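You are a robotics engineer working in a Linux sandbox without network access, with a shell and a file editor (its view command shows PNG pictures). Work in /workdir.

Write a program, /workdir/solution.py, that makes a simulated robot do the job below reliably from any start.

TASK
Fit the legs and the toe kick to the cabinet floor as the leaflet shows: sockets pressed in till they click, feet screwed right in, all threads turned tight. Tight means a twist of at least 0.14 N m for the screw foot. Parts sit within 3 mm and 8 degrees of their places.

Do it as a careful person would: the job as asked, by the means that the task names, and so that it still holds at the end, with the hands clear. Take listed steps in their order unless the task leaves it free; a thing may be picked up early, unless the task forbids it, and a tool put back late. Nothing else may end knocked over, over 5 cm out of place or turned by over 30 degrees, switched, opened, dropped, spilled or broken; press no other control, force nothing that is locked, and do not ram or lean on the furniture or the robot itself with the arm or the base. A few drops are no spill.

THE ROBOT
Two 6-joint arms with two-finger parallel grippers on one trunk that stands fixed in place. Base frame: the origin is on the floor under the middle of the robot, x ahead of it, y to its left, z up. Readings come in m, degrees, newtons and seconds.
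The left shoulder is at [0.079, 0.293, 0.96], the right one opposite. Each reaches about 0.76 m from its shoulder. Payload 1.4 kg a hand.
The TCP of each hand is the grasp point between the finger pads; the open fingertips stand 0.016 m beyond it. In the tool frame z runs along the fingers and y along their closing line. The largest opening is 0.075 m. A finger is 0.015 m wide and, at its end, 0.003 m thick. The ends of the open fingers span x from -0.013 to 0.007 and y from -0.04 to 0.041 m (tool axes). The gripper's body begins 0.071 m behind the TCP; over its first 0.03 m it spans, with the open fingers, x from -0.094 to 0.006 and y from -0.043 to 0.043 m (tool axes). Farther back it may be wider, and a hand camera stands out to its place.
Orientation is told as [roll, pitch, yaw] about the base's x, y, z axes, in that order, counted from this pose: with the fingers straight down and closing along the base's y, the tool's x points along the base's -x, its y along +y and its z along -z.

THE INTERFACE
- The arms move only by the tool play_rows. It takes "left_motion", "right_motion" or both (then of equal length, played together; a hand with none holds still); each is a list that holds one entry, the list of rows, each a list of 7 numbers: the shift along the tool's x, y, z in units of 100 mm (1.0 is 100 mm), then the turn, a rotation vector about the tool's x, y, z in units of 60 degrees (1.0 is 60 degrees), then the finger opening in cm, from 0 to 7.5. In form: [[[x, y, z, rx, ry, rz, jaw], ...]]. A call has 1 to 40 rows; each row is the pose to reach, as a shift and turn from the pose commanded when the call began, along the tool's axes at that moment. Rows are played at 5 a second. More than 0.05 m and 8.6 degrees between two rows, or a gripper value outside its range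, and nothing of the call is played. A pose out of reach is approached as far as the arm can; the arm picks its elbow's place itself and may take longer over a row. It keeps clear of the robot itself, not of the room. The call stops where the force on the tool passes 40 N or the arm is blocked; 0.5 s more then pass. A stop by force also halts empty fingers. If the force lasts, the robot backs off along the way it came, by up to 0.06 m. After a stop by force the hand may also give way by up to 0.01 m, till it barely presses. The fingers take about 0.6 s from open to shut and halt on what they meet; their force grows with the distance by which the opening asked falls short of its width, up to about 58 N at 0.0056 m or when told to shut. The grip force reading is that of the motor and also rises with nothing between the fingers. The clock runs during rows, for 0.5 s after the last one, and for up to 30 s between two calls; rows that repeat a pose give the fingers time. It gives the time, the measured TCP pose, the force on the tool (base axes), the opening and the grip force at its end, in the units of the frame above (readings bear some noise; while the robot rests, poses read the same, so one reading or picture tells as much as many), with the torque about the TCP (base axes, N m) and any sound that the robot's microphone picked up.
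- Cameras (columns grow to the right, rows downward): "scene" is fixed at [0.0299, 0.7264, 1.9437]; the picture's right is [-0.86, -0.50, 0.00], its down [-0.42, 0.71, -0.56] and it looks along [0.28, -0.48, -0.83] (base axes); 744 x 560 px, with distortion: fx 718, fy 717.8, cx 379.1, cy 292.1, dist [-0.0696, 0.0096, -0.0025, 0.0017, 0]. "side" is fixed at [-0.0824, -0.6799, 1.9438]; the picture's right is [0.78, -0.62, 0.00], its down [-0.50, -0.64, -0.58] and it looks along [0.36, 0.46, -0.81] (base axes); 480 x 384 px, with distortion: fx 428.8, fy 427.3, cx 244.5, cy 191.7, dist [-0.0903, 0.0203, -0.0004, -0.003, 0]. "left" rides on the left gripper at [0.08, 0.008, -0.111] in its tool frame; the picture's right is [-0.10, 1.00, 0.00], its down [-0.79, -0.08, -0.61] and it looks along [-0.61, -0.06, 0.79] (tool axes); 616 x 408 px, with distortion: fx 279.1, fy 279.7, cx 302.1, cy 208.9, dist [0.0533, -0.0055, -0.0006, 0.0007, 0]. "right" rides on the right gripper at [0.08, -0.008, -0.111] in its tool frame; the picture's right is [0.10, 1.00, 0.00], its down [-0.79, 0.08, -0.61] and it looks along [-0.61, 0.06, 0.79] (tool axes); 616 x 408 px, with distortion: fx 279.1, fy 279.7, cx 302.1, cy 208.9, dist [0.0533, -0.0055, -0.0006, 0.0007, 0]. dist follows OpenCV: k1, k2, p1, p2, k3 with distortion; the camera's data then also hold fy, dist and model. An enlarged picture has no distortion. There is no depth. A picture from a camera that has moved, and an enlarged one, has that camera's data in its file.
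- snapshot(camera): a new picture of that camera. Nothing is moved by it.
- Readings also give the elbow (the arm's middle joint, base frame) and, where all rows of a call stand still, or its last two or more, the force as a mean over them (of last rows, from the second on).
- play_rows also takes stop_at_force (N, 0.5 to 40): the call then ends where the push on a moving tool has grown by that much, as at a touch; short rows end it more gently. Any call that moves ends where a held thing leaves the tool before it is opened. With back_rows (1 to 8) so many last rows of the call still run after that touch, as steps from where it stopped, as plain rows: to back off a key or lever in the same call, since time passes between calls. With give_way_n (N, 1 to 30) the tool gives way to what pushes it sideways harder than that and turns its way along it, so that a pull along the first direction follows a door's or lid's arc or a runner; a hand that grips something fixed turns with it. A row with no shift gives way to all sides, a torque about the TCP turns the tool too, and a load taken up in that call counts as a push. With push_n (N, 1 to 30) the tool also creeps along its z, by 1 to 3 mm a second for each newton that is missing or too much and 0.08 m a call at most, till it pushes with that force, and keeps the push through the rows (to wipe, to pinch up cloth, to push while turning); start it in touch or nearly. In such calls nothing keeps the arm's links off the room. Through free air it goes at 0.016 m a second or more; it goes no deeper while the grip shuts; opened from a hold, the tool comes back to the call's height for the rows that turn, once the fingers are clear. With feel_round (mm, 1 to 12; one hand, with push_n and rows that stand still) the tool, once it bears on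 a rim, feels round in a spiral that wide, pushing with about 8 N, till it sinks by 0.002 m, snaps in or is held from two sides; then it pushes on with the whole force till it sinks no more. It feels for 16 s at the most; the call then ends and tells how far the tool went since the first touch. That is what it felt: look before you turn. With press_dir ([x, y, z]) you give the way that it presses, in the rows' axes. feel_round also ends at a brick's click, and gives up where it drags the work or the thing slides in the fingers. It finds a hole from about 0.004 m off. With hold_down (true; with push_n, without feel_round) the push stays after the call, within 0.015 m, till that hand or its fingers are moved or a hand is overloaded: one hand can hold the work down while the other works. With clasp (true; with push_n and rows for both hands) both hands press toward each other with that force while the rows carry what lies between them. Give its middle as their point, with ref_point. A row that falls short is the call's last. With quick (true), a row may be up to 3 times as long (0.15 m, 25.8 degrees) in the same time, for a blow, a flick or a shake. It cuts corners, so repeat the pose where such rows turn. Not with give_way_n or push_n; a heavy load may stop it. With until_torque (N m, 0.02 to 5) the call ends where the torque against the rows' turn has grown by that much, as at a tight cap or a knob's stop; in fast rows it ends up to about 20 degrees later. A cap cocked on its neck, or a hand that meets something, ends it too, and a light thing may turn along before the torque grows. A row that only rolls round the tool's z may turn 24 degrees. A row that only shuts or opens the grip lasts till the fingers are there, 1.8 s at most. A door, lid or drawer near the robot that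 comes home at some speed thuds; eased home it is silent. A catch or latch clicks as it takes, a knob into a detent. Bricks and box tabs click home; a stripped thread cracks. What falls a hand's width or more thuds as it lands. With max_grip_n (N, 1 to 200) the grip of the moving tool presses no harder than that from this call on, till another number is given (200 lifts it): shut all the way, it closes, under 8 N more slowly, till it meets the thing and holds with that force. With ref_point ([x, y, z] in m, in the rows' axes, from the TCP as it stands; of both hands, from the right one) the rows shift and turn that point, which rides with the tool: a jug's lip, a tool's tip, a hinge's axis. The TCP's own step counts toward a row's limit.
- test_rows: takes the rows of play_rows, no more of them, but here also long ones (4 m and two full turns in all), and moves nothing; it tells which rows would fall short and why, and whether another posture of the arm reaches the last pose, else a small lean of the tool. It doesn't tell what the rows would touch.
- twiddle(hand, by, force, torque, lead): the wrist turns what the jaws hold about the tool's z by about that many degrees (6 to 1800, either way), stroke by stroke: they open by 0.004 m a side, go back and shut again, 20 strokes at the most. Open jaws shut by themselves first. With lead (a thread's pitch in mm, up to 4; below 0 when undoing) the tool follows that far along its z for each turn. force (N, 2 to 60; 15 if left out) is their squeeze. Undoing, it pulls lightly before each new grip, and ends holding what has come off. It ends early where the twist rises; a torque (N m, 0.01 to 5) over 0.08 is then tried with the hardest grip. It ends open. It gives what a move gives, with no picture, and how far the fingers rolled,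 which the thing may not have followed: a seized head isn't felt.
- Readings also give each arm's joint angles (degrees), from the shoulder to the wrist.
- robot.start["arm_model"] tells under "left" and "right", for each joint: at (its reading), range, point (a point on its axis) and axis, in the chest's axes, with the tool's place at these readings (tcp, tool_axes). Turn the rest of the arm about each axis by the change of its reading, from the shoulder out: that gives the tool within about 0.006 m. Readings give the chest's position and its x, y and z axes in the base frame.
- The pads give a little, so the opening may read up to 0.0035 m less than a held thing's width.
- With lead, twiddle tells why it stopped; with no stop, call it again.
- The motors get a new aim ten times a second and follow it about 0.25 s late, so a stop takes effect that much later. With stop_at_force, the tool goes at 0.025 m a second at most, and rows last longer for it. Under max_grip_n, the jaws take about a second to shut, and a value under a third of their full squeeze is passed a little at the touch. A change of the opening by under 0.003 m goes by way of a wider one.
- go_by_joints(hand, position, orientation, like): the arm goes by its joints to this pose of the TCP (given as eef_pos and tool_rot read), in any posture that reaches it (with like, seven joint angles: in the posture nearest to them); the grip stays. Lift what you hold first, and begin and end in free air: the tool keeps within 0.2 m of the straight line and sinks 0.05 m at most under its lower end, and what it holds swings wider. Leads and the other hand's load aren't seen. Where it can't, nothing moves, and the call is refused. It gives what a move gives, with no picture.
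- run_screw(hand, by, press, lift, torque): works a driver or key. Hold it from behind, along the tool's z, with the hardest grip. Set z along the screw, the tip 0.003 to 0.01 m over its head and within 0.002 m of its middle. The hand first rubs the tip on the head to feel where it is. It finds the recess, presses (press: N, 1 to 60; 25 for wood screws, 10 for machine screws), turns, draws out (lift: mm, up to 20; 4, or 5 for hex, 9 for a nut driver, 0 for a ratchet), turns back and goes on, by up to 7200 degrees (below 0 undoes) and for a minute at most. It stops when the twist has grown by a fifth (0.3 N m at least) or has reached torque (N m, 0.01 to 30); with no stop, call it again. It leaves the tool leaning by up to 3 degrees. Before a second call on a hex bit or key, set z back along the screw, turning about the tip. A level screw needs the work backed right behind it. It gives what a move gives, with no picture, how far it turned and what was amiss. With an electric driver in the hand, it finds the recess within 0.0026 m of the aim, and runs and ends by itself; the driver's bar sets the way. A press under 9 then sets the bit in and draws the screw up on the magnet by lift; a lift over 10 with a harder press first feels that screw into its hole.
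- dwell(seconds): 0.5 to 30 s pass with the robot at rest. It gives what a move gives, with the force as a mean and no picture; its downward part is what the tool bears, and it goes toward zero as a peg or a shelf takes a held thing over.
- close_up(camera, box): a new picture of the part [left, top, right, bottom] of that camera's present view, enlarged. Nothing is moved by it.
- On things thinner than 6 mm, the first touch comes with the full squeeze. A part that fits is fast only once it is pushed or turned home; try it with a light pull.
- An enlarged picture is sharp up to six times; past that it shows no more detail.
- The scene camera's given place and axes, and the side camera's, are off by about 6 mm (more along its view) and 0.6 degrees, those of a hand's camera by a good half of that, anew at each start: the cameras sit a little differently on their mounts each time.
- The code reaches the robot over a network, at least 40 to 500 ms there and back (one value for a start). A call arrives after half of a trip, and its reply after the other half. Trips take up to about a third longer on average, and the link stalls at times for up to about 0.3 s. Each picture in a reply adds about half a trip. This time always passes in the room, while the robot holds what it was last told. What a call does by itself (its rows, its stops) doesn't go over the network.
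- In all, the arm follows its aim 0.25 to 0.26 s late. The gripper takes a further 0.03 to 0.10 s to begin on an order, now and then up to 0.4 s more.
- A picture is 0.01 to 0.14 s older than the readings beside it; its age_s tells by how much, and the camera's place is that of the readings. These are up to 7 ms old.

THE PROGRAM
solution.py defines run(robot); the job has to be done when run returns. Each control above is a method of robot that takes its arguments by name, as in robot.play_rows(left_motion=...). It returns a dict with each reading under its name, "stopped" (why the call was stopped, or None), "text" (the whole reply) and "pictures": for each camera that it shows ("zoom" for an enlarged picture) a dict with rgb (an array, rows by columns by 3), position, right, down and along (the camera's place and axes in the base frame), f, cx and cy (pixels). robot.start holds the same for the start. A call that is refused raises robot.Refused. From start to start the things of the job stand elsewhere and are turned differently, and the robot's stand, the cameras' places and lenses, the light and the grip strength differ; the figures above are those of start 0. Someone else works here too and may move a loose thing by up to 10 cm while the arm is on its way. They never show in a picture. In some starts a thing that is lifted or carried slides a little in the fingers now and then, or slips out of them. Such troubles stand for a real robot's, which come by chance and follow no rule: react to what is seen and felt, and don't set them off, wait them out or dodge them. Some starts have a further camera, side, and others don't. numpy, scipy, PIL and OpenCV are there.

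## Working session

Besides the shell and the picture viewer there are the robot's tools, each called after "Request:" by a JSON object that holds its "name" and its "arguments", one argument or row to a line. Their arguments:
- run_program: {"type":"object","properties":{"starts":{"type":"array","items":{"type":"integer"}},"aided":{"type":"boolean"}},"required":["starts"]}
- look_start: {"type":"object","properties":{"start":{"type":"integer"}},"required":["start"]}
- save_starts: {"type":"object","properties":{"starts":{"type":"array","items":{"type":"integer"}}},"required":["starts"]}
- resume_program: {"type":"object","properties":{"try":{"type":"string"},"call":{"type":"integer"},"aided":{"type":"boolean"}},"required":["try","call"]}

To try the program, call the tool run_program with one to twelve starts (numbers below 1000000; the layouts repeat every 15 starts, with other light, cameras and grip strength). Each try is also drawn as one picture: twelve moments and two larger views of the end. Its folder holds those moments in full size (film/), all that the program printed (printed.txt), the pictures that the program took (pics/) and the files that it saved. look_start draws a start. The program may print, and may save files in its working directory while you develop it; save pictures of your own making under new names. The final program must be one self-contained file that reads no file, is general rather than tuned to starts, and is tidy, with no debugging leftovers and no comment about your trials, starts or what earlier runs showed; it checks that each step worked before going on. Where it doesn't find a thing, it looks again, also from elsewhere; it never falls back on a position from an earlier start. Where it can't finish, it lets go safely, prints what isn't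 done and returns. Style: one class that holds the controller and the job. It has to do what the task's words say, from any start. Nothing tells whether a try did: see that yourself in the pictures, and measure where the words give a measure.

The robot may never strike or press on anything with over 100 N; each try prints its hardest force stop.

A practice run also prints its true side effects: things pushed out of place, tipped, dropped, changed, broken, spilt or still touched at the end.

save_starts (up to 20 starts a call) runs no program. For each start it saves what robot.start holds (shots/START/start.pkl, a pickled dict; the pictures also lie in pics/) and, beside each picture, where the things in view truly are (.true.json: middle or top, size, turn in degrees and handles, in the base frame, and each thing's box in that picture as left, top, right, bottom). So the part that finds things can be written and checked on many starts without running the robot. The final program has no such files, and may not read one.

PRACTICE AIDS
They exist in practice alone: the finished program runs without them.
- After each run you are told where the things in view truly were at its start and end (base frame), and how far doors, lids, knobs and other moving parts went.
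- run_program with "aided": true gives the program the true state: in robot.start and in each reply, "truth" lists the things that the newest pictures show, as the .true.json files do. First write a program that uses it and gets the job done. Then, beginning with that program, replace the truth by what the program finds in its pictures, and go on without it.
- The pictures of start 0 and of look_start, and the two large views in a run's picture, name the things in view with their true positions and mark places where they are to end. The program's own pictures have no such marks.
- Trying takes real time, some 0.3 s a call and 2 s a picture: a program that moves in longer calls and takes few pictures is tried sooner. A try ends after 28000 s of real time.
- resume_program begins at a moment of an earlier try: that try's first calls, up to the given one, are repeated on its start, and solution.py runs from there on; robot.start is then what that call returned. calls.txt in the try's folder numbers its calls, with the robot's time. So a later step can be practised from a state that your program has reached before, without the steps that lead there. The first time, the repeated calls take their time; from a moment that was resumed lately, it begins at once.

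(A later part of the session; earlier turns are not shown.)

```bash
cd /workdir && cat src/k_survey.py src/d_parts.py
```

```text
    # ---------------------------------------------------------------------------------- what is on the bench

    def things(self, name):
        return [thing for thing in self.loose if thing.kind.name == name]

    def known(self):
        return [*self.loose, *self.fitted.values()]

    def missing(self, name):
        return KINDS[name].count - sum(thing.kind.name == name for thing in self.known())

    def open_legs(self, name):
        return [leg for leg in (FRONT_LEGS if name == "clip" else range(len(LEGS))) if (name, leg) not in self.fitted]

    def screens(self, *without):
        return [(thing.kind.shape, thing.pose) for thing in self.known() if all(thing is not other for other in without)]

    def bodies(self, *without):
        return [*self.fixtures.values(), (FLOOR, np.eye(4)), *self.screens(*without)]

    def grounds(self):
        return [(FLOOR, np.eye(4)), *((HOLDER, holder.pose) for holder in self.things("holder"))]

    def forget(self, thing):
        self.loose = [other for other in self.loose if other is not thing]

    def find_leaflet(self):
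        views = [self.photo(name, carry(shift(0.3), TILE), 0) for name in self.stands]
        fit = search_views(views, KINDS["leaflet"], (0.2, 0.4, -0.2, 0.2))
        if not fit or fit.score < FOUND - 0.04 * self.setbacks:
            raise RuntimeError("the leaflet wasn't found")
        self.fixtures["leaflet"] = (LEAFLET_ROOM, fit.pose)

    def follow_floor(self):
        """Measures where the floor lies now, and refers everything to that."""
        views = [self.photo(name, FLOOR.corners, 0.25) for name in self.stands]
        fit = fit_shape(views, FLOOR, np.eye(4), resting_spread(np.eye(4), 4 * MM, 0.1 * MM, 1 * DEG, 0, 0.02 * DEG), self.screens())
        if not fit or fit.score < SURE:
            fit = best_of((fit, search_views(views, KINDS["floor"], (-0.15, 0.15, -0.15, 0.15))))
        if not fit or fit.score < LIKELY:
            return
        floor = level(*fit.pose[:2, 3], 0, heading(fit.pose))
        self.floor_seen = floor if self.floor_seen is None else self.floor_seen
        back = self.floor_seen @ inverse(floor)
        if np.abs(carry(back, HOLES) - HOLES).max() > 1 * MM:
            self.stands = {name: back @ pose for name, pose in self.stands.items()}
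            self.fixtures = {name: (shape, back @ pose) for name, (shape, pose) in self.fixtures.items()}
            for arm in self.arms:
                arm.stand = back @ arm.stand
            for thing in self.loose:
                thing.pose = thing.pose if ground_height(thing.pose[None, :3, 3], self.grounds()[:1])[0] else back @ thing.pose

    def refit(self, views, thing, sideways):
        """The fit of a resting thing near where it is thought to be, or None if too little of that place shows."""
        spread = resting_spread(thing.pose, sideways, 2 * MM, (1.5 if thing.kind.large else 5) * DEG,
                                20 * DEG * (thing.kind.name == "tube"))
        fit = fit_shape(views, thing.kind.shape, thing.pose, spread, [*self.grounds()[:1], *self.screens(thing)])
        return fit if fit and shows_enough(fit, thing.kind, 0.6) else None

    def rating(self, views, thing):
        """How well the cameras that should see a thing do show it; the better where two of them agree."""
        scores = {}
        for view in views:
            fit = self.refit([view], thing, 2.5 * MM)
            if fit:
                scores[view.name] = max(scores.get(view.name, 0), fit.score)
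        return np.mean(list(scores.values())) + 0.07 * (len(scores) - 1) if scores else 0.0

    def wanted(self, thing):
        """Whether a thing that seems to be seen is one that is missing."""
        middle = middle_of(thing)
        doubted = sum(np.linalg.norm(middle - place) < 15 * MM for place in self.doubts) > 1
        return self.missing(thing.kind.name) > 0 and not doubted and not overlaps(thing.kind, middle[None], self.known())[0]

    def accept(self, fits, score):
        for fit in sorted(fits, key=lambda one: -one.score):
            if fit.score > score and self.wanted(fit):
                self.loose.append(SimpleNamespace(kind=fit.kind, pose=fit.pose))

    def spot_things(self, views):
        """Looks in the views for what is missing: the large things first, then upright parts, then fallen ones.

        Gives the fits that remain in doubt.
        """
        fits = []
        for names, tilts, least, score in ((LARGE_THINGS, slice(1), FOUND, HINT), (LEG_PARTS, slice(1), HINT, SURE),
                                           (LEG_PARTS, slice(1, None), HINT, CERTAIN)):
            for view, name in itertools.product(views, names):
                if self.missing(name) and KINDS[name].tilts[tilts]:
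                    for fit in search_view(view, KINDS[name], KINDS[name].tilts[tilts], BENCH_AREA, self.grounds(),
                                           self.known(), 3 + 2 * self.missing(name)):
                        if fit.score > least and self.wanted(fit):
                            fit.score = self.rating(views, fit) if len(views) > 1 else fit.score
                            fits.append(fit)
                            self.accept([fit] * (name in LEG_PARTS), CERTAIN + 0.04)
            self.accept(fits, score)
        return sorted(filter(self.wanted, fits), key=lambda fit: -fit.score)

    def look_over(self, place):
        """A picture of a place on the bench from above, by the hand that gets there best; None if neither does."""
        choices = []
        for arm in self.arms:
            base = carry(arm.stand, [arm.links.base])[0]
            turn, pitch, height = np.array(list(itertools.product((0, -25, 25), range(-10, 46, 5), (0.19, 0.22, 0.25)))).T
            poses = tool_pose(height[:, None] * UP, np.arctan2(*(place - base[:2])[::-1]) + turn * DEG, pitch * DEG)
            cameras = poses @ arm.mount
            sights = cameras[:, :3, :3] @ (0, -0.3, 1)
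            poses[:, :2, 3] += place - (cameras[:, :3, 3] - sights * cameras[:, 2:3, 3] / sights[:, 2:])[:, :2]
            costs = pose_costs(arm, poses, OPEN, self.bodies() + [(BENCH, shift(z=0.1))], 0) + np.abs(pitch) / 10 - height * 15
            choices.append((costs.min(), arm, poses[costs.argmin()]))
        cost, arm, pose = min(choices, key=lambda choice: choice[0])
        if np.isinf(cost):
            return None
        self.travel(arm, joints_for(arm, pose)[0], blind=True)
        return self.photo(arm.name)

    def survey(self):
        """Finds every loose thing anew: in the fixed cameras, then with the hands' cameras what those don't show."""
        for arm in self.arms:
            self.park(arm, blind=True)
            self.renew_order(arm)
        self.follow_floor()
        views = [self.photo(name, carry(shift(y=y), TILE), 0) for y in (0.0, 0.34, -0.34) for name in self.stands]
        lost = [thing for thing in self.loose if self.rating(views, thing) < (FOUND if thing.kind.large else LIKELY)]
        for thing in lost:
            self.forget(thing)
        self.check_open_legs(views)
        hints, looks = self.spot_things(views), []
        for hint, place in [*((hint, middle_of(hint)[:2]) for hint in lost + hints), *((None, place) for place in LOOKOUTS)]:
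            needed = self.wanted(hint) if hint else any(map(self.missing, LARGE_THINGS + LEG_PARTS))
            if needed and all(np.linalg.norm(np.subtract(place, other)) > 60 * MM for other in looks):
                looks.append(place)
                view = self.look_over(np.array(place))
                hints += self.spot_things([view] if view else [])
        self.accept(hints, LIKELY)
        self.accept([hint for hint in hints if hint.kind.large], FOUND)
        for kick in self.things("toe kick"):
            self.see_standing(kick)
            self.fixtures.setdefault("stand", (STAND_SHAPE, level(*kick.pose[:2, 3], STAND_TOP, heading(kick.pose))))

    def check_open_legs(self, views):
        """Finds a part that has come to rest on its leg although it wasn't seen home."""
        for name in [name for name in LEG_PARTS if self.open_legs(name)][:1]:
            kind = KINDS[name]
            for leg in self.open_legs(name):
                yaws = YAWS if name == "clip" else YAWS[:1]
                spread = np.r_[np.array([1.5, 1.5, 3]) * MM, np.array([1, 1, 4]) * DEG]
                fits = [fit_shape(views, kind.shape, level(*LEGS[leg], kind.seat, yaw), spread, self.screens(), 1) for yaw in yaws]
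                fit = best_of(fits)
                if fit and fit.score > LIKELY and self.missing(name):
                    self.note_on_leg(SimpleNamespace(kind=kind, pose=fit.pose), leg, 1.5 * MM)

    def note_on_leg(self, part, leg, slack):
        """Counts a part that was seen on its leg as fitted if it is low enough and turned right, else as loose."""
        kind = part.kind
        turned = kind.name == "clip" and abs(heading(part.pose)) > CLIP_SLACK
        if turned or (part.pose[2, 3] > kind.seat + slack and kind.name != "foot"):
            self.loose.append(part)
        else:
            self.fitted[kind.name, leg] = part
            part.pose = level(*(part.pose[:2, 3] if kind.name != "socket" else LEGS[leg]), kind.seat, heading(part.pose))


def finger_shape():
    """One finger in the tool's axes, with its pad in the plane y = 0."""
    rings = [(16, -10, 4, 3), (-5, -16, 6, 8), (-35, -35, 7, 20), (-55, -50, 8, 29), (-71, -100, 8, 29)]
    corners = [np.array([(x, y, z) for x in (near, far) for y in (0, thick)]) * MM for z, near, far, thick in rings]
    return SimpleNamespace(solids=[convex(np.vstack(pair)) for pair in zip(corners, corners[1:])])


FINGER = finger_shape()
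PALM = prism(box((-94, 7), (-45, 45)), -101, -62, spacing=200)


def gripper_screens(tcp, gap):
    return [(PALM, tcp), (FINGER, tcp @ shift(y=gap / 2)), (FINGER, tcp @ shift(y=-gap / 2) @ np.diag([1.0, -1.0, 1.0, 1.0]))]


# Each part's origin is the middle of its lowest face as it is fitted; the clip's tab points along -x.
SOCKET = joined(prism(square(53.2), 10, 13.5), prism(square(39.5), 13.5, 37), prism(square(19.8), 14, 37, solid=False),
                *(prism(disc(7, 12) + peg / MM, 0, 10) for peg in PEGS))
TUBE = joined(prism(disc(34), 20, 91), prism(disc(26.8), 20, 91, solid=False), prism(square(17.6), 0, 20, spacing=1.5))
FOOT = joined(prism(disc(54.2), 26.5, 41.3), prism(disc(23.8, 24), 0, 26.5),
              prism(disc(45.3), 41, 42, solid=False), prism(disc(40.8), 41, 42, solid=False))
CLIP = joined(prism(disc(42.5), 0, 18), prism(disc(35.4), 0, 18, solid=False), prism(box((-34.3, -20.5), (-4, 4)), 0, 18),
              prism(np.array([(-10.7, 0), (10.7, 0), (10.7, 12), (6, 18), (-6, 18), (-10.7, 12)]), -37.1, -34.3,
                    spin(2, np.pi / 2) @ spin(0, np.pi / 2)))
# The toe kick's origin is the middle of its back's lower edge; its channels face +x.
KICK = joined(prism(box((-16, 0), (-180, 180)), 0, 100, spacing=6),
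              *(prism(box((0, depth), sorted((y + side * inner, y + side * outer))), low, high, spacing=5)
                for y in (-120, 120) for side in (-1, 1)
                for depth, inner, outer, low, high in ((7, 5.8, 15.2, 11.5, 58), (0.6, 15.2, 25.6, 15, 54.5))))
STAND_TOP = 6 * MM
STAND_SHAPE = joined(prism(box((-38, 22), (-92, 92)), -6, 0, spacing=20),
                     *(prism(box((-28, 12), (y - 14, y + 14)), 0, 20, spacing=20) for y in (-70, 70)))
POCKETS = np.array([(x, y, 6 * MM) for x in (-45 * MM, 45 * MM) for y in (-45 * MM, 45 * MM)])
HOLDER = joined(prism(square(160), 0, 24, spacing=6), *(prism(disc(27, 16) + pocket[:2] / MM, 6, 24, solid=False) for pocket in POCKETS))
LEG_HOLES = joined(*(prism(disc(8, 12) + peg / MM, 17, 18, solid=False) for peg in PEGS))
FLOOR = joined(prism(box(np.divide(FLOOR_X, MM), np.divide(FLOOR_Y, MM)), 0, FLOOR_TOP / MM, spacing=8))
LEAFLET = joined(prism(box((0, 0.5), (-210, 210)), 4, 301, spin(1, 30 * DEG), spacing=12),
                 prism(box((2, 200), (-210, 210)), 0, 1, spacing=12))
LEAFLET_ROOM = joined(prism(np.array([(0, 0), (200, 0), (152, 263)]), -213, 213, spin(0, np.pi / 2), spacing=600))
# The bench, with the room that is left to the equipment beside the job.
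BENCH = joined(prism(square(3000), -50, 0, spacing=3000), prism(box((80, 600), (500, 1000)), 0, 55, spacing=3000))


def make_kind(name, shape, count, colour, turns, tilts, middle, **lengths):
    """A kind of thing: how many there are, under how many turns it looks alike (0 if round), the tilts (degrees) at
    which it can rest and the height of its middle. The fingers take it at the height grip, where it has its width.
    It first meets its leg at the height entry, and goes down to seat."""
    return SimpleNamespace(name=name, shape=shape, count=count, colour=colour, turns=turns, tilts=tilts, middle=middle * MM,
                           large=np.ptp(shape.corners[:, 1]) > 0.1, **{key: value * MM for key, value in lengths.items()})


KINDS = {kind.name: kind for kind in (
    make_kind("floor", FLOOR, 1, None, 1, (0,), 9),
    make_kind("leaflet", LEAFLET, 1, None, 1, (0,), 0),
    make_kind("holder", HOLDER, 2, None, 4, (0,), 12),
    make_kind("toe kick", KICK, 1, "grey", 1, (0,), 50, width=16, grip=83),
    make_kind("socket", SOCKET, 4, "grey", 4, (0, 106, 180), 22, width=39.5, grip=29, entry=18, seat=9),
    make_kind("tube", TUBE, 4, "grey", 4, (0, 90, 180), 55, width=34, grip=67, entry=46, seat=24.5),
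    make_kind("clip", CLIP, 2, "orange", 1, (0,), 9, width=42.5, grip=14, entry=115.5, seat=46),
    make_kind("foot", FOOT, 4, "grey", 0, (0, 60, 90, 180), 32, width=54.2, grip=35, entry=115.5, seat=111))}
LEG_PARTS = ("socket", "tube", "clip", "foot")
LARGE_THINGS = ("holder", "toe kick")
THREAD_PITCH = 5 * MM
FOOT_HOME = 96 * MM
OVER_FOOT = 140 * MM  # a hand that would hold a foot this high is clear of one on its tube
CLIP_SLACK = 3 * DEG  # how far a clip's tab may point aside
TIGHT = 0.42  # N m, well over the twist that counts as tight
KICK_WEIGHT = 4.0  # N
KICK_GAP = 55 * MM
KICK_LIFT = 40 * MM  # this high, the channels are over the tabs and the lower edge still meets them
KICK_HOME = shift(-112.5 * MM, 0, FLOOR_TOP)
KICK_READY = shift(-134 * MM, 0, FLOOR_TOP)  # where the toe kick is stood before it is hung
```

```bash
cd /workdir && cat src/f_plan.py
```

```text
# -------------------------------------------------------------------------------------------------- planning
# The hand and the arm are balls (x, y, z, radius) that must keep clear of the things and of the robot itself.

def lattice(x, y, z, step):
    sides = (np.linspace(low, high, 1 + int(np.ceil((high - low) / step))) for low, high in (x, y, z))
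    return np.array([(*point, 0.0) for point in itertools.product(*sides)]) * MM


FINGER_BALLS = np.vstack([lattice((near, far), (0, thick), (z, z), 30) for z, near, far, thick in (
    (16, -10, 4, 3), (5, -13, 5, 5.5), (-5, -16, 6, 8), (-20, -25, 7, 14), (-35, -35, 7, 20), (-56, -100, 8, 29))])
BODY_BALLS = np.vstack([lattice((-94, 6), (-43, 43), (-101, -62), 40), lattice((-30, 6), (-12, 12), (-62, -62), 18),
                        np.array([(-44, 0, -125, 30), (-44, 0, -166, 40), *((x, 0, -124, 8) for x in (20, 45, 70))]) * MM])
CAMERA_BALLS = lattice((-13, 13), (-13, 13), (-26, 0), 26)
SLAB = np.array([(-0.16, -0.435, 0.79), (0.16, 0.435, 0.86)])

HAND_ROOM = lattice((-100, 95), (-46, 46), (-206, -71), 200)[:, :3]

# A grasp is a yaw and a pitch in the thing's own axes, with the TCP a short or a longer way back from the thing's axis.
YAWS = np.arange(24) * 15 * DEG
PITCHES = np.r_[-180:-30:10, -30:80:5, 80:180:10] * DEG
BACKS = np.array([5 * MM, 11.5 * MM])
PAD = np.array([-3 * MM, 0, 0])  # the middle of the finger pads in the tool's axes
SPARE = 18 * MM  # how much wider than a thing the fingers open
RISE = 45 * MM  # how far over a place the hand arrives and leaves
NIP_RISE = 25 * MM  # the same where the arm is at full stretch
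HOVER = 25 * MM  # how far over its leg a part is aimed
STAGING = 14.0  # the cost of setting a thing down and taking it anew
MOST_SETBACKS, MOST_STEPS = 30, 90
# Looks at the floor's holes: the hand's turn and pitch (degrees), and how far back from the middle and how high it is.
CALIBRATION = ((0, 0, 0.06, 0.20), (-65, 0, 0.05, 0.17), (-30, 22, 0.13, 0.19), (0, 38, 0.16, 0.17), (30, 22, 0.13, 0.19),
               (65, 0, 0.05, 0.17), (10, 8, 0.03, 0.15), (-15, 15, 0.1, 0.22), (20, 30, 0.18, 0.22), (-40, 8, 0.08, 0.2),
               (45, 10, 0.08, 0.2), (0, 25, 0.12, 0.15))


def hand_balls(arm, gap):
    finger = FINGER_BALLS + (0, gap / 2, 0, 0)
    return np.vstack([finger, finger * (1, -1, 1, 1), BODY_BALLS, np.c_[carry(arm.mount, CAMERA_BALLS[:, :3]), np.zeros(8)]])


def load_balls(load):
    points = load.kind.shape.edges[:, :3]
    points = carry(load.grip, points[np.linspace(0, len(points) - 1, 150).astype(int)])
    return np.c_[points, np.zeros(len(points))]


def robot_shape(arm, joints, links=True):
    """Bodies that take in the robot's slab and an arm's foot, and also its links and its gripper's body."""
    corners = [arm.links.base - 0.1 * UP, arm.links.base, *(arm_points(arm.links, joints) if links else ())]
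    ball = 52 * MM * unit(lattice((-1, 1), (-1, 1), (-1, 1), 1)[::2, :3] + 1e-9)
    bodies = [np.array(list(itertools.product(*SLAB.T))), *(np.vstack([a + ball, b + ball]) for a, b in zip(corners, corners[1:]))]
    bodies += [carry(forward(arm.links, joints), HAND_ROOM)] * links
    return SimpleNamespace(solids=[convex(body) for body in bodies]), true_stand(arm, arm.errors)


def from_rod(points, start, end):
    start, way = start[..., None, :], (end - start)[..., None, :]
    share = np.clip(((points - start) * way).sum(-1) / (way * way).sum(-1), 0, 1)
    return np.linalg.norm(points - start - share[..., None] * way, axis=-1)


def own_clearance(arm, joints, balls):
    """How near the balls come to the robot's slab, and to the arm's own foot and upper part."""
    links, poses = arm.links, forward(arm.links, joints)
    clear = np.full(len(joints), 30 * MM)
    near = poses[:, 0, 3] < SLAB[1, 0] + np.abs(balls[:, :3]).max() + 30 * MM
    points, elbow = carry(poses[near], balls[:, :3]), arm_points(links, joints[near])[0]
    slab = np.linalg.norm(np.maximum(np.maximum(SLAB[0] - points, points - SLAB[1]), 0), axis=-1)
    foot = from_rod(points, links.base - 0.1 * UP, links.base) - 46 * MM
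    upper = from_rod(points, links.base + links.shoulder * unit((elbow - links.base) * (1, 1, 0)), elbow) - 43 * MM
    clear[near] = (np.min([slab, foot, upper], 0) - balls[:, 3]).min(1, initial=30 * MM)
    return clear


def clearance(arm, joints, balls, bodies):
    """How near the balls, the wrist and the forearm come to some bodies."""
    elbow, pitch, wrist = (carry(true_stand(arm, arm.errors), point) for point in arm_points(arm.links, joints))
    motor = wrist + 70 * MM * unit(np.cross(wrist - pitch, np.cross(UP, pitch - elbow)))
    links = np.stack([motor, *(pitch + (elbow - pitch) * share for share in (0, 0.2, 0.4, 0.6))], 1)
    points = np.concatenate([carry(true_pose(arm, joints), balls[:, :3]), links], 1)
    radii = np.r_[balls[:, 3], [40 * MM] * 5]
    thin = radii < 10 * MM
    return np.minimum((distances(points[:, thin], bodies, 38 * MM) - radii[thin]).min(1),
                      (distances(points[:, ~thin], bodies, 70 * MM) - radii[~thin]).min(1))


def pose_costs(arm, poses, gap, bodies, rise=RISE, askew=8 * DEG, margin=(1 * MM, 0.0)):
    """How awkward it is for a hand to come down onto each pose; infinite where it can't, or closes too far askew."""
    costs = np.full(len(poses), np.inf)
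    fits = np.nonzero((poses[:, 2, 2] < -0.2) & (np.abs(poses[:, 2, 1]) < np.sin(askew)))[0]
    (joints, room), (raised, more_room) = (joints_for(arm, shift(z=z) @ poses[fits]) for z in (0, rise))
    room = np.minimum(room, more_room)
    fits, joints, raised, room = (column[room > margin[1]] for column in (fits, joints, raised, room))
    if len(fits):
        balls = hand_balls(arm, gap)
        own = np.minimum(own_clearance(arm, joints, balls), own_clearance(arm, raised, balls))
        clear = np.minimum(clearance(arm, joints, balls, bodies), own - 4 * MM)
        cost = (np.maximum(10 * MM - clear, 0) / (2.5 * MM)) ** 2 + (np.maximum(8 * DEG - room, 0) / (4 * DEG)) ** 2
        cost += (np.maximum(25 * MM - own, 0) / (9 * MM)) ** 2
        cost += 0.5 * joints[:, 5] ** 2 + 2 * joints[:, 4] ** 2 + 2 * (np.pi - lean(poses[fits])) ** 2
        costs[fits] = np.where(clear > margin[0], cost + 10 * (len(arm.sightings) < 5), np.inf)
    return costs


def in_sight(arm, poses, point, bodies):
    """Whether the hand's camera, with the hand at each pose, sees a point past the bodies that don't lie right at it."""
    cameras, seen = (poses @ arm.mount)[:, :3, 3], np.ones(len(poses), bool)
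    for shape, pose in bodies:
        if seen.any() and 6 * MM < distances(point[None], [(shape, pose)], 0.15)[0] < 0.15:
            seen &= ~hidden(cameras, point, shape.solids, pose, 4 * MM)
    return seen


def grasp_poses(place, yaw, pitch, back):
    return tool_pose(place, yaw, pitch) @ rigid(place=-PAD - np.multiply.outer(back, UP))


def closes_freely(kind, poses, width):
    """Whether the hand, at these poses in a thing's axes, can close on it without meeting it anywhere else."""
    balls = np.vstack([(FINGER_BALLS + (0, (width + spare) / 2, 0, 0)) * (1, side, 1, 1)
                       for spare in (9 * MM, SPARE) for side in (1, -1)] + [BODY_BALLS])
    clear = distances(carry(poses, balls[:, :3]), [(kind.shape, np.eye(4))]) - balls[:, 3] * (balls[:, 3] < 10 * MM)
    return clear.min(-1, initial=1) > 3 * MM


@lru_cache(None)
def grasps(name):
    """The grasps of a kind of thing by yaw, pitch and depth, and what speaks against each."""
    kind = KINDS[name]
    yaw, pitch, back = np.meshgrid(YAWS, PITCHES, BACKS, indexing="ij")
    poses = grasp_poses(kind.grip * UP, yaw, pitch, back)
    square_on = np.abs(wrap(yaw, np.pi / 2)) < DEG if name == "socket" else True
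    liking = {"tube": 28 * DEG, "clip": 10 * DEG}.get(name, 0.0)
    costs = 3 * (back > BACKS[0]) + 1.5 * (pitch - liking) ** 2 + 6 * (name == "tube") * (np.abs(pitch) < 17 * DEG)
    return poses, np.where(closes_freely(kind, poses, kind.width) & square_on, costs, np.inf)


def grasp_table(arms, kind, pose, bodies, rise=RISE):
    """The costs of all grasps of a thing at a pose, by arm, yaw, pitch and depth."""
    poses, costs = grasps(kind.name)
    usable = np.isfinite(costs)
    table = np.full((len(arms), *costs.shape), np.inf, np.float32)
    for number, arm in enumerate(arms):
        table[number][usable] = pose_costs(arm, pose @ poses[usable], kind.width + SPARE, bodies, rise) + costs[usable] / 2
        fits = np.isfinite(table[number])
        seen = in_sight(arm, shift(z=rise) @ pose @ poses[fits], carry(pose, [kind.middle * UP])[0], bodies)
        table[number][fits] += np.where(seen, 0, np.inf)
    return table


@lru_cache(None)
def nips(name):
    """Ways to get at an upright clip or foot from farther off than by any grasp, in its own axes, and what speaks against
    each: the shut fingertips hook into the clip's ring; the rolled hand pinches the edge of the foot's head."""
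    if name == "foot":
        yaw, roll, pitch = np.array(list(itertools.product(YAWS / DEG, (-90, 90), (70, 75)))).T * DEG
        hands = tool_pose((0, 0, 34 * MM), yaw, pitch) @ spin(2, roll) @ rigid(place=-PAD - 33 * MM * UP)
        return SimpleNamespace(poses=hands, costs=6.0 * (pitch < 72 * DEG), gap=34 * MM, back=shift(z=-22 * MM), lift=5 * MM)
    yaw, roll, pitch, inset = np.array(list(itertools.product(YAWS, np.arange(-2, 3) * 45 * DEG, np.arange(25, 66, 5) * DEG,
                                                              np.array([-4, 2, 8]) * MM))).T
    room = (17.7 * MM + inset) * np.tan(np.where(roll == 0, 85, 76) * DEG - pitch)
    hands = tool_pose(np.zeros(3), yaw, pitch) @ spin(2, roll)
    tips = carry(hands, np.vstack([FINGER_BALLS[:4, :3], FINGER_BALLS[:4, :3] * (1, -1, 1)]))
    hands[:, :2, 3] = inset[:, None] * np.c_[np.cos(yaw), np.sin(yaw)] - tips.mean(1)[:, :2]
    hands[:, 2, 3] = 18 * MM - np.clip(room - 2 * MM, 4 * MM, 8 * MM) - tips[..., 2].min(1)
    costs = np.where(room > 5 * MM, (np.maximum(12 * MM - room, 0) / (2 * MM)) ** 2 + (inset / (4 * MM)) ** 2, np.inf)
    return SimpleNamespace(poses=hands, costs=costs, gap=0.0, back=np.eye(4), lift=0.0)


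def best_nip(arms, part, bodies):
    """The best way to draw a part towards an arm, along a free lane, or None."""
    if part.kind.name not in ("clip", "foot") or lean(part.pose) > 10 * DEG:
        return None
    nip, choices = nips(part.kind.name), []
    hands = part.pose @ nip.poses
    for arm in arms:
        costs = nip.costs + pose_costs(arm, hands, nip.gap, bodies, 0, np.pi / 2)
        costs += pose_costs(arm, shift(z=NIP_RISE) @ hands @ nip.back, nip.gap, bodies, 0, np.pi / 2) / 2
        best = np.argsort(costs)[:min(np.isfinite(costs).sum(), 12)]
        inward = unit((carry(arm.stand, [arm.links.base])[0] - part.pose[:3, 3]) * (1, 1, 0))
        for turn, length in itertools.product(np.arange(-45, 46, 15) * DEG, (35 * MM, 50 * MM, 70 * MM)) if len(best) else ():
            lane = rigid(place=np.outer((0.5, 1), about(2, turn) @ inward * length))
            free = distances(carry(lane @ part.pose, part.kind.shape.edges[:, :3] + 5 * MM * UP), [body for body in bodies if body[0] is not BENCH]).min()
            if free > 4 * MM:
                total = costs[best] + sum(pose_costs(arm, step @ hands[best] @ nip.back, nip.gap, bodies, NIP_RISE, np.pi / 2) for step in lane) / 2
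                total += (70 * MM - length * np.cos(turn)) / (3 * MM) + (30 * MM - free) / (3 * MM)
                choices.append(SimpleNamespace(cost=total.min(), arm=arm, part=part, hand=hands[best[total.argmin()]], way=lane[1, :3, 3]))
    return min((choice for choice in choices if np.isfinite(choice.cost)), key=lambda choice: choice.cost, default=None)


def blindness(grasp):
    """What speaks against a grasp for fitting: from a hand that leans far, the camera hardly sees the leg below."""
    return np.maximum(np.arcsin(-grasp[..., 2, 0].clip(-1, 1)) - 42 * DEG, 0) / (1.2 * DEG)


def like_turns(kind):
    """Turns about its own axis that leave a thing as it is."""
    return spin(2, YAWS[::len(YAWS) // (kind.turns or len(YAWS))])


def folded(kind, table):
    """A table for a thing that may take any of its like turns; it is shorter by the yaws that are then the same."""
    return table.reshape(len(table), len(like_turns(kind)), -1, *table.shape[2:]).min(1)


def staging_costs(direct, tables, risks):
    """Given the cost of going straight to a goal from each grasp, and the tables of some resting poses, the least cost
    onward from each grasp, and from each of the resting poses."""
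    held, resting_costs = direct, np.zeros(len(tables))
    for _ in range(3):
        resting_costs = (tables + held).min((1, 2, 3, 4)) + STAGING + risks
        held = np.minimum(direct, (tables + resting_costs[:, None, None, None, None]).min(0))
    return held, resting_costs


def way_up(arm, joints, height, outward):
    """Joint angles along a line that takes the hand higher. It draws in where the arm would be too short, and moves
    out by a share of the height where the hand is near the arm's foot."""
    links = arm.links
    offset = arm_points(links, joints)[1] - links.base
    heights = np.linspace(0, height, 1 + int(np.ceil(height / 0.04)))[1:, None]
    out, up = np.hypot(*offset[:2]), offset[2] + heights
    span = links.upper + links.fore - (15 * MM if outward else 5 * MM) - np.linalg.norm(hand_offset(arm.errors)) / 2
    longest = np.sqrt(np.maximum(span ** 2 - up ** 2, 0.08)) + links.shoulder
    wanted = np.clip(out, np.minimum(out + outward * heights, 0.28), longest)
    raised = backward(links, rigid(place=(wanted / out - 1) * offset * (1, 1, 0) + heights * UP) @ forward(links, joints))[0]
    return np.vstack([joints, np.clip(raised, links.limits[:, 0] + DEG, links.limits[:, 1] - DEG)])


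def through(corners, step=2 * DEG):
    """Joint angles along straight lines through the corners."""
    return np.vstack([corners[0], *(np.linspace(a, b, 2 + int(np.abs(b - a).max() / step))[1:] for a, b in zip(corners, corners[1:]))])


def find_route(arm, start, end, balls, bodies):
    """The stretches (corners in joint space) of a way that keeps well clear of everything, or as clear as may be; else None."""
    lifts = [(0, 0), *itertools.product((0.03, 0.06, 0.1, 0.15, 0.2), (0, 1))]
    ups, downs = ([(lift[0], way_up(arm, joints, *lift)) for lift in lifts] for joints in (start, end))
    routes = []
    for (a, up), (b, down) in itertools.product(ups, downs):
        routes.append((a + b + 0.3 * abs(a - b), [up, [up[-1], down[-1]], down[::-1]]))
        for share in (0.5, 0.0, 1.0) if a == b > 0.09 else ():
            hub = start + (end - start) * share
            hub[1:5] = np.array([5, 90, 70, 0]) * DEG
            routes.append((1 + a, [up, [up[-1], hub, down[-1]], down[::-1]]))
    best, least = None, 14 * MM
    for _, stretches in sorted(routes, key=lambda route: route[0]):
        path = np.vstack([through(stretch) for stretch in stretches])
        clear = np.minimum(clearance(arm, path, balls, bodies), own_clearance(arm, path, balls) + 12 * MM)
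        poses = forward(arm.links, path)
        wanted = np.minimum(np.minimum(*(clear[n] - 2 * MM + 0.25 * apart(poses, poses[n]) for n in (0, -1))), 26 * MM)
        lack = (wanted - clear).max()
        if lack < least and clear.min() > min(clear[0], clear[-1], 12 * MM) - 2 * MM:
            best, least = [stretch for stretch in stretches if len(stretch) > 1], lack - 1 * MM
            if lack <= 0:
                break
    return best


def staging_spots(bodies, grounds, reserved, count=16):
    """Free, even places on the bench, the holders and the floor, well apart, none near the reserved ones."""
    places = np.mgrid[-0.15:0.26:0.015, -0.465:0.47:0.015, 0:1].reshape(3, -1).T
    places[:, 2] = ground_height(places, grounds)
    ring = np.c_[disc(72, 12) * MM, np.zeros(12)]
    even = (ground_height((places[:, None] + ring).reshape(-1, 3), grounds).reshape(-1, 12) == places[:, 2:]).all(1)
    standing = [(shape, pose) for shape, pose in bodies if all(shape is not ground for ground in (BENCH, FLOOR, HOLDER))]
    free = np.where(even, distances(places + 12 * MM * UP, standing, 0.09), 0)
    pockets = [(pocket, 45 * MM) for shape, pose in grounds if shape is HOLDER for pocket in carry(pose, POCKETS)]
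    for place, reach in (*reserved, *pockets):
        free[np.linalg.norm(places[:, :2] - place[:2], axis=1) < reach] = 0
    spots = []
    while len(spots) < count and free.max() > 42 * MM:
        spots.append(places[(free - 0.02 * np.linalg.norm(places, axis=1) * (free > 0)).argmax()])
        free[np.linalg.norm(places - spots[-1], axis=1) < 75 * MM] = 0
    return spots
```

```bash
cd /workdir && cat dev/common.py dev/full.py tools/mock.py tools/lg.sh
```

```text
import pickle, time, os, glob, sys, traceback
np.set_printoptions(precision=2, suppress=True, linewidth=250)
def mmdeg(t): return (np.asarray(t) * np.r_[[1000] * 3, [1 / DEG] * 3]).round(1)
SHARED = {**{n: v for n, v in globals().items() if isinstance(v, SimpleNamespace)}, **{'kind ' + n: k for n, k in KINDS.items()}}
def shape_name(shape): return next((n for n, v in SHARED.items() if v is shape), '?')
class Saver(pickle.Pickler):
    def persistent_id(s, o): return next((n for n, v in SHARED.items() if v is o), None) if isinstance(o, SimpleNamespace) else None
class Loader(pickle.Unpickler):
    def persistent_load(s, n): return SHARED[n]
class Counted:
    def __init__(s, robot): s.__dict__.update(r=robot, n=0)
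    def __getattr__(s, k):
        a = getattr(s.r, k)
        if k in ('start', 'Refused'): return a
        def f(**kw): s.__dict__['n'] += 1; return a(**kw)
        return f
DEV = None
_fit_shape = fit_shape
def fit_shape(views, shape, guess, spread, screens=(), starts=4):
    fit = _fit_shape(views, shape, guess, spread, screens, starts)
    who = sys._getframe(1); names = []
    while who and len(names) < 3:
        if not who.f_code.co_name.startswith('<') and who.f_code.co_name != 'wrapped': names.append(who.f_code.co_name)
        who = who.f_back
    if DEV and names[0] not in ('search_view', 'check_open_legs', 'find_leaflet') and 'survey' not in names[:2] and 'rating' not in names and 'search_views' not in names:
        DEV.fits += 1
        d = None if not fit else mmdeg(np.r_[fit.pose[:3, 3] - guess[:3, 3], to_twist(fit.pose @ inverse(guess))[3:]])
        DEV.say(f'  fit{DEV.fits} {names[0]}<{names[1]} {shape_name(shape)} v{[v.number for v in views]}', *(() if not fit else ('moved', d, 'at', mmdeg(to_twist(fit.pose)), 'score %.2f n %d' % (fit.score, fit.count))))
        Saver(DEV.fitfile).dump(dict(n=DEV.fits, who=names, shape=shape, guess=guess, spread=spread, screens=list(screens), starts=starts, views=[v.number for v in views], fit=fit)); DEV.fitfile.flush()
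    return fit
class Dev(CabinetFitter):
    KEEP = ('stands', 'arms', 'fixtures', 'loose', 'fitted', 'tight', 'kick_hung', 'hangings', 'doubts', 'floor_seen', 'surveyed', 'setbacks', 'random', 'ready', 'framed')
    def __init__(s, robot):
        global DEV
        DEV = s; s.logfile = open('log.txt', 'w'); s.fitfile = open('fits.pkl', 'wb'); s.viewfile = open('views.pkl', 'wb'); s.statefile = open('states.pkl', 'wb')
        s.fits = s.nviews = 0; s.t0 = time.time(); s.active = None
        super().__init__(Counted(robot))
    def say(s, *a): print('#%d %.1f' % (s.robot.n, s.reading['time_s']), *a, file=s.logfile, flush=True)
    def photo(s, name, *a, **k):
        v = super().photo(name, *a, **k); s.nviews += 1; v.number = s.nviews
        d = {k: x for k, x in vars(v).items() if k not in ('rgb', 'blurs')}; d['jpg'] = cv2.imencode('.jpg', v.rgb, [cv2.IMWRITE_JPEG_QUALITY, 96, cv2.IMWRITE_JPEG_SAMPLING_FACTOR, cv2.IMWRITE_JPEG_SAMPLING_FACTOR_444])[1]; d['time'] = s.reading['time_s']
        Saver(s.viewfile).dump(d); s.viewfile.flush(); s.say(f'  view{v.number} {name}'); return v
    def call(s, control, **a):
        r = super().call(control, **a); s.last = (control, a, r)
        if control != 'play_rows': s.tell(s.arms[HANDS.index(a['hand'])])
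        return r
    def play(s, arm, path, **o):
        r = super().play(arm, path, **o); s.tell(arm); return r
    def tell(s, arm):
        control, a, r = s.last; h = arm.name; R = s.reading
        extra = {k: R[k] for k in R if not k.startswith(('left', 'right', 'chest', 'stop')) and k not in ('text', 'pictures', 'time_s', 'truth')}
        who = sys._getframe(2); names = []
        while who and len(names) < 2:
            if who.f_code.co_name not in ('follow', 'play', 'wrapped', 'call'): names.append(who.f_code.co_name)
            who = who.f_back
        P = s.load_pose(arm) if arm.load else s.pose(arm); A = true_pose(arm, arm.aim)
        s.say('   ', h[0], '<'.join(names), len(a.get(h + '_motion', [[]])[0]), 'load' if arm.load else 'tcp', (P[:3, 3] * 1000).round(1), 'off', mmdeg(np.r_[s.pose(arm)[:3, 3] - A[:3, 3], to_twist(s.pose(arm) @ inverse(A))[3:]]),
              'F', np.array(R[h + '_force']), 'T', np.array(R[h + '_torque']), 'gap %.1f' % (s.width(arm) * 1000), R[h + '_finger_force'], 'q', (arm.joints / DEG).round().astype(int), 'e', ((arm.sent - arm.joints) / DEG).round(2), *([f'!! {r} {extra}'] if r or extra else []))
    def save(s):
        Saver(s.statefile).dump((s.robot.n, {k: getattr(s, k) for k in s.KEEP if hasattr(s, k)})); s.statefile.flush()
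    def next_step(s):
        s.save(); s.say('STEP', s.still_to_do()[0], 'real %.0f cpu %.0f' % (time.time() - s.t0, time.process_time()))
        super().next_step()
    def survey(s):
        s.save(); super().survey()
        s.say('SURVEY', [(t.kind.name, *(middle_of(t) * 1000).round().astype(int).tolist(), round(lean(t.pose) / DEG)) for t in s.loose], 'fitted', list(s.fitted), 'leaflet', mmdeg(to_twist(s.fixtures['leaflet'][1])))
    def calibrate(s, arm):
        super().calibrate(arm); e = arm.errors
        s.say('CALIB', arm.name, len(arm.sightings), 'zeros', e[ZEROS] / DEG, 'offset', hand_offset(e) * 1000, 'stand', mmdeg(e[STAND]), 'mount', mmdeg(e[MOUNT]))
    def draw_nearer(s, nip):
        s.say('GRASP nip', nip.arm.name, nip.part.kind.name, (middle_of(nip.part) * 1000).round(), 'pitch %.0f' % (180 - lean(nip.hand) / DEG), 'joints', (joints_for(nip.arm, nip.hand)[0] / DEG).round(), 'way', (nip.way * 1000).round())
        super().draw_nearer(nip)
    def close_on(s, arm, thing, hand):
        s.say('GRASP', arm.name, thing.kind.name, (middle_of(thing) * 1000).round(), 'pitch %.0f' % (180 - lean(hand) / DEG), 'joints', (joints_for(arm, hand)[0] / DEG).round())
        super().close_on(arm, thing, hand)
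def noted(name):
    plain = getattr(Dev, name)
    def wrapped(s, *a, **k):
        try: r = plain(s, *a, **k)
        except Exception as e:
            if not hasattr(e, 'told'): e.told = True; s.say('TROUBLE in', name, repr(e), [f.name + ':%d' % f.lineno for f in traceback.extract_tb(e.__traceback__) if f.name != 'wrapped'])
            raise
        if name in ('feel_in', 'push_home', 'tighten', 'slide_kick', 'tap'): s.say('RESULT' if name != 'tap' else '  tap', name, (r * 1000).round(1) if name == 'tap' else mmdeg(to_twist(r)) if np.ndim(r) else r)
        return r
    setattr(Dev, name, wrapped)
for _n in 'feel_in push_home tighten slide_kick tap next_step survey prepare let_go'.split(): noted(_n)
def unpickled(fn):
    f = open(fn, 'rb')
    while True:
        try: yield Loader(f).load()
        except EOFError: return
def resumed(robot, run, call):
    """the fitter as it was at this call of an earlier try"""
    n = int(run.split('start')[1]); now = robot.start; robot.start = pickle.load(open(f'/workdir/shots/{n % 15}/start.pkl', 'rb')) if not os.path.exists(f'/workdir/runs/{run}/start.pkl') else pickle.load(open(f'/workdir/runs/{run}/start.pkl', 'rb'))
    s = Dev(robot); s.reading = now; s.robot.__dict__['n'] = call
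    vars(s).update([state for k, state in unpickled(f'/workdir/runs/{run}/states.pkl') if k == call][-1]); return s
MOST_SETBACKS = 5
def run(robot):
    pickle.dump(robot.start, open('start.pkl', 'wb'))
    s = Dev(robot); s.work(); s.save(); print('t', s.reading['time_s'], 'real %.0f cpu %.0f' % (time.time() - s.t0, time.process_time()))
"""Runs the planner through a layout with perfect sight and touch.  mock.py N [J4 zero deg] [leaflet x]"""
import sys,time,os,traceback; sys.path.insert(0,'/workdir/tools')
from world import *
import lib
class Refused(Exception): pass
def perfect(views,shape,guess,spread,screens=(),starts=4): return SimpleNamespace(pose=guess.copy(),score=0.9,count=999,merit=0.9)
lib.fit_shape=perfect
class Mock(CabinetFitter):
    def __init__(s,n,dx=None,leaf=0.29,verbose=False):
        start=pickle.load(open(f'/workdir/shots/{n}/start.pkl','rb')); super().__init__(SimpleNamespace(start=start,Refused=Refused))
        s.reading=dict(start); s.reading['stopped']=None; s.cmd={h:s.read_pose(h) for h in HANDS}; s.n=n; s.leaf=leaf; s.dx=dx; s.next_width=0; s.verbose=verbose
        s.calls=s.pics=0; s.trace=[]; s.turned=0; s.worst=(1,None); s.truth=None; s.where=''
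    def call(s,control,**a):
        s.calls+=1; s.reading['time_s']+=0.8
        for arm in s.arms:
            h=arm.name
            if control=='go_by_joints' and a['hand']==h:
                s.cmd[h]=rigid(Rotation.from_euler('xyz',a['orientation'],degrees=True).as_matrix()@FINGERS_DOWN,a['position'])
            elif f'{h}_motion' in a:
                rows=np.array(a[f'{h}_motion'][0]); s.reading['time_s']+=0.2*len(rows)
                P=s.cmd[h]@from_twist(np.c_[rows[:,:3]/10,rows[:,3:6]*60*DEG]); st=to_twist(inverse(np.vstack([[s.cmd[h]],P[:-1]]))@P); k=3 if a.get('quick') else 1
                assert np.linalg.norm(st[:,:3],axis=1).max()<0.05*k and np.linalg.norm(st[:,3:],axis=1).max()<8.6*DEG*k and 0<=rows[:,6].min() and rows[:,6].max()<=7.5,(st,rows)
                s.cmd[h]=P[-1]; s.reading[f'{h}_finger_gap']=max(rows[-1,6]/100,s.next_width*(rows[-1,6]==0))
                q,stretch=backward(arm.links,P); room=min((q-arm.links.limits[:,0]).min(),(arm.links.limits[:,1]-q).min())
                if room<-1*DEG or stretch.min()<-0.001: s.note('LIMIT %s %.0f %.0f'%(s.where,room/DEG,stretch.min()*1000))
                own=own_clearance(arm,q,hand_balls(arm,s.width(arm))).min()
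                if own<0: s.note('SELF %s %.0f'%(s.where,own*1000))
                if arm.load: 
                    own=own_clearance(arm,q,load_balls(arm.load)).min()
                    if own<0: s.note('LOADSELF %s %.0f'%(s.where,own*1000))
                if s.truth:
                    c=clearance(arm,q,hand_balls(arm,max(s.width(arm),0)),s.bodies(*s.ignore)).min()
                    if c<-0.001 and s.where not in('bear',): s.note('HIT %s %.0f'%(s.where,c*1000))
            s.reading[f'{h}_eef_pos']=s.cmd[h][:3,3]; s.reading[f'{h}_tool_rot']=Rotation.from_matrix(s.cmd[h][:3,:3]@FINGERS_DOWN).as_euler('xyz',degrees=True)
            s.note_joints(arm,backward(arm.links,s.read_pose(h))[0])
    ignore=()
    def note(s,t):
        if not s.trace or s.trace[-1].split()[:2]!=t.split()[:2]:
            s.trace.append(t)
            if s.verbose: print('  %.0f cpu %.0f'%(s.reading['time_s'],time.process_time()),t,flush=True)
    def leaning(s,*a,**k): return np.zeros(6)
    def photo(s,name,points=None,margin=0.15):
        s.pics+=1; s.reading['time_s']+=0.4; return SimpleNamespace(pose=s.camera_pose(name),name=name)
    def find_floor(s):
        fn=f'/workdir/tools/found{s.n}.pkl'
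        if os.path.exists(fn):
            F=pickle.load(open(fn,'rb')); s.things0=[SimpleNamespace(kind=KINDS[k],pose=P) for k,P in F['things']]
            for arm,old in zip(s.arms,F['arms']):
                arm.stand=old.stand
        else:
            f,s.things0=world(s.n)
            for arm,old in zip(s.arms,f.arms): arm.stand=old.stand
        if s.dx is not None:
            for arm in s.arms: arm.errors[3]=s.dx*DEG
        s.stands={k:s.arms[0].stand@shift(z=BENCH_HEIGHT)@v for k,v in s.stands.items()}; s.framed=True
    def find_leaflet(s): s.fixtures['leaflet']=(LEAFLET_ROOM,shift(s.leaf))
    def sight_holes(s,arm): s.photo(arm.name); arm.sightings.append(0)
    def follow_floor(s): pass
    def check_open_legs(s,views): pass
    def spot_things(s,views):
        if not s.truth: s.truth=True; s.loose=s.things0
        return []
    def draw_nearer(s,nip):
        s.next_width=0.014*(nip.part.kind.name=='foot'); s.ignore=(nip.part,); s.where='nip'
        s.note('NIP%s%s(%.0f,%.0f)p%.0f way(%.0f,%.0f) c%.0f'%(nip.arm.name[0].upper(),nip.part.kind.name,*(middle_of(nip.part)[:2]*1000),180-lean(nip.hand)/DEG,*nip.way[:2]*1000,nip.cost))
        super().draw_nearer(nip); nip.part.pose=rigid(place=nip.way)@nip.part.pose; s.loose.append(nip.part); s.ignore=(); s.where=''
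    def close_on(s,arm,thing,hand):
        s.next_width=thing.kind.width; s.ignore=(thing,); s.where='close'
        z=-hand[:3,2]; s.note('%s%s(%.0f,%.0f)p%.0f'%(arm.name[0].upper(),thing.kind.name,*(middle_of(thing)[:2]*1000),np.arccos(z[2])/DEG))
        super().close_on(arm,thing,hand); s.ignore=(); s.where=''
    def set_down(s,arm,prospects):
        super().set_down(arm,prospects); s.note('down(%.0f,%.0f)t%.0f'%(*(middle_of(s.loose[-1])[:2]*1000),lean(s.loose[-1].pose)/DEG))
    def release(s,arm,rise):
        s.ignore=tuple(s.loose[-1:]); s.where='release'; super().release(arm,rise); s.ignore=(); s.where=''
    def bear(s,*a): s.where='bear'; super().bear(*a); s.where=''
    def feel_in(s,arm,entry):
        s.reading['time_s']+=14; s.move(arm,shift(z=arm.load.kind.seat-arm.load.kind.entry)@entry@inverse(arm.load.grip))
        s.note('leg%d p%.0f'%(np.linalg.norm(LEGS-entry[:2,3],axis=1).argmin(),np.arccos(-s.pose(arm)[2,2])/DEG)); return True
    def screw(s,leg):
        foot=s.fitted['foot',leg]; arc=s.screw_arc(foot); s.ignore=(foot,); s.where='screw'
        s.note('screw%s %.0f p%.0f'%(arc.arm.name[0].upper(),arc.stroke/DEG,180-lean(arc.grasp)/DEG)); super().screw(leg); s.ignore=(); s.where=''
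    def see_foot(s,arm,foot): s.photo(arm.name); return foot.pose[2,3]
    def grip_foot(s,arm,force): s.next_width=0.054; super().grip_foot(arm,force); s.reading[arm.name+'_torque']=[0,0,0.5*(force>99)]
    def spin_foot(s,arc,h,a): s.ignore[0].pose[2,3]=super().spin_foot(arc,h,a); return s.ignore[0].pose[2,3]
if __name__=='__main__':
    dx=None if len(sys.argv)<3 or sys.argv[2]=='own' else float(sys.argv[2]); leaf=float(sys.argv[3]) if len(sys.argv)>3 else 0.29
    lib.MOST_SETBACKS=3
    for n in map(int,sys.argv[1].split(',')):
        t=time.process_time(); m=Mock(n,dx,leaf,verbose=',' not in sys.argv[1])
        try: m.work()
        except Exception: traceback.print_exc()
        print('==',n,'sim %.0f cpu %.0f calls %d pics %d'%(m.reading['time_s'],time.process_time()-t,m.calls,m.pics),' '.join(m.trace) if not m.verbose else '',flush=True)
#!/bin/bash
# lg.sh run from to [grep]: compact log lines by call number
awk -v a=$2 -v b=$3 '{n=substr($1,2)+0} n>=a && n<=b' /workdir/runs/$1*/log.txt | grep -vE "^#[0-9]+ [0-9.]+ +view" | grep -E "${4:-.}" | sed 's/  */ /g; s/\[ /[/g; s/\. / /g; s/\.\]/]/g; s/-0 /0 /g; s/the commanded pose is now the measured one//; s/<next_step//' | sed -E "${Q:-s/ q \[.*e \[[^]]*\]//}" | cut -c1-${W:-215}
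```

```bash
cd /workdir && W=260 tools/lg.sh 018_start35 196 210; ls runs | tail -15; df -h . | tail -1
```

```text
#196 276.2 l set_gap<close_on 1 tcp [-26.3 471.7 72.2] off [0.6 0 -1 0 0.1 -0.2] F [-1.1 0.3 1.7] T [0 0.03 0.03] gap 32.8 58.2
#197 277.8 l move<fetch 5 load [-24.6 473.2 42.4] off [-0.6 -1.3 -6.6 -0.4 0.9 -0.2] F [-1.6 -1.4 -3.5] T [-0.01 -0.05 0 ] gap 32.8 58.1
#198 277.8 fit39 regard_load<fetch TUBE v[59] moved [0.5 -0.9 0.5 0.3 -0.3 0.9] at [-23.8 472.7 42.7 1 0.3 11.1] score 0.94 n 148
#199 284.0 l travel<take_aim 27 load [-74.3 -119.1 74.6] off [0.7 1 3.6 -0.1 0 0.3] F [-4 7.4 -0.1] T [0.09 0.06 0 ] gap 32.8 57.4
#200 284.0 fit40 regard_load<take_aim TUBE v[60] moved [0.2 0.2 0 0.2 -0.2 5.5] at [-73.9 -118.3 73.2 0.3 0 -84.3] score 0.94 n 140
#200 284.0 fit41 take_aim<deliver SOCKET v[60] moved [-2.2 -1.5 0 0 0 -0.2] at [-77.2 -121.5 9 0 0 0 ] score 0.74 n 197
#201 285.6 l tap<feel_in 4 load [-76.4 -121.3 48.9] off [0.9 -0.1 -1.1 0.2 0.1 0.4] F [-0.5 -0.8 -0.6] T [0.01 0.02 0 ] gap 32.8 58.1
#202 287.0 l tap<feel_in 3 load [-77.2 -121.4 42.3] off [3.8 -8.3 16.5 -2.9 -1.3 0.2] F [-5.8 9.2 1.8] T [-0.06 -0.13 0.09] gap 32.8 58.3
#202 287.0 tap tap [0 0.1 -3.7]
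#203 288.4 l push_home<feel_in 4 load [-76.2 -121.6 41.9] off [3.2 -5.6 27.6 -2.4 -1.3 0.3] F [2.7 -5.8 9.7] T [0.21 0.09 0.13] gap 32.8 57.9
#204 289.3 l bear<push_home 2 load [-76.5 -121.5 40.9] off [5.9 -11.8 38.6 -4.5 -2.2 0.2] F [-3.4 8.6 9.5] T [0.14 -0.13 0.11] gap 32.8 58.3
#205 290.4 l bear<push_home 2 load [-75.5 -122.4 25.9] off [1.2 0.5 0.1 0 0 0.1] F [2.5 -3.7 1.2] T [-0.06 0.02 -0.06] gap 32.8 57.8 !! stopped in row 2 (left hand): the force on the tool passed its limit at 40 N (the readings are from after the stop);  {}
#205 290.4 RESULT push_home True
#205 290.4 RESULT feel_in True
#206 291.1 l release<leave_on_leg 1 load [-75.7 -122 25.6] off [1.1 0.8 -0.2 0.1 0 0.1] F [1.5 -2.7 1.8] T [0.03 0.03 0 ] gap 32.8 57.9
#207 292.1 l set_gap<release 1 tcp [-76.2 -116.5 93.9] off [0.5 1.7 -0.6 0.3 0.1 0.2] F [-1.1 1.5 -0.4] T [-0.04 0.02 -0.01] gap 52.8 0.0
#208 293.7 l move<release 5 tcp [-76.3 -117.6 140.5] off [0.5 0.6 -0.4 0.4 0.2 0.1] F [-6.3 11.2 -2.1] T [-0.12 -0.04 0.01] gap 52.8 0.0
#209 293.7 fit42 leave_on_leg<deliver TUBE v[61] moved [-1.1 1.5 0.1 0.1 0.3 -0.1] at [-76.7 -120.9 24.6 -0.1 0.3 -87.3] score 0.91 n 128
#209 293.7 STEP 2 x clip real 693 cpu 66
#210 300.3 l travel<park 25 tcp [-237.3 559.8 258.4] off [0.1 -1.1 7.6 0.4 0.1 -0.5] F [1.1 1 2.1] T [-0.06 0.01 -0.06] gap 52.8 0.0
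016_start8
016_start9
017_start2
018_start30
018_start31
018_start32
018_start33
018_start34
018_start35
018_start36
018_start38
018_start39
018_start41
018_start42
018_start43
/dev/vda        252G  4.2G   78G   6% /
```

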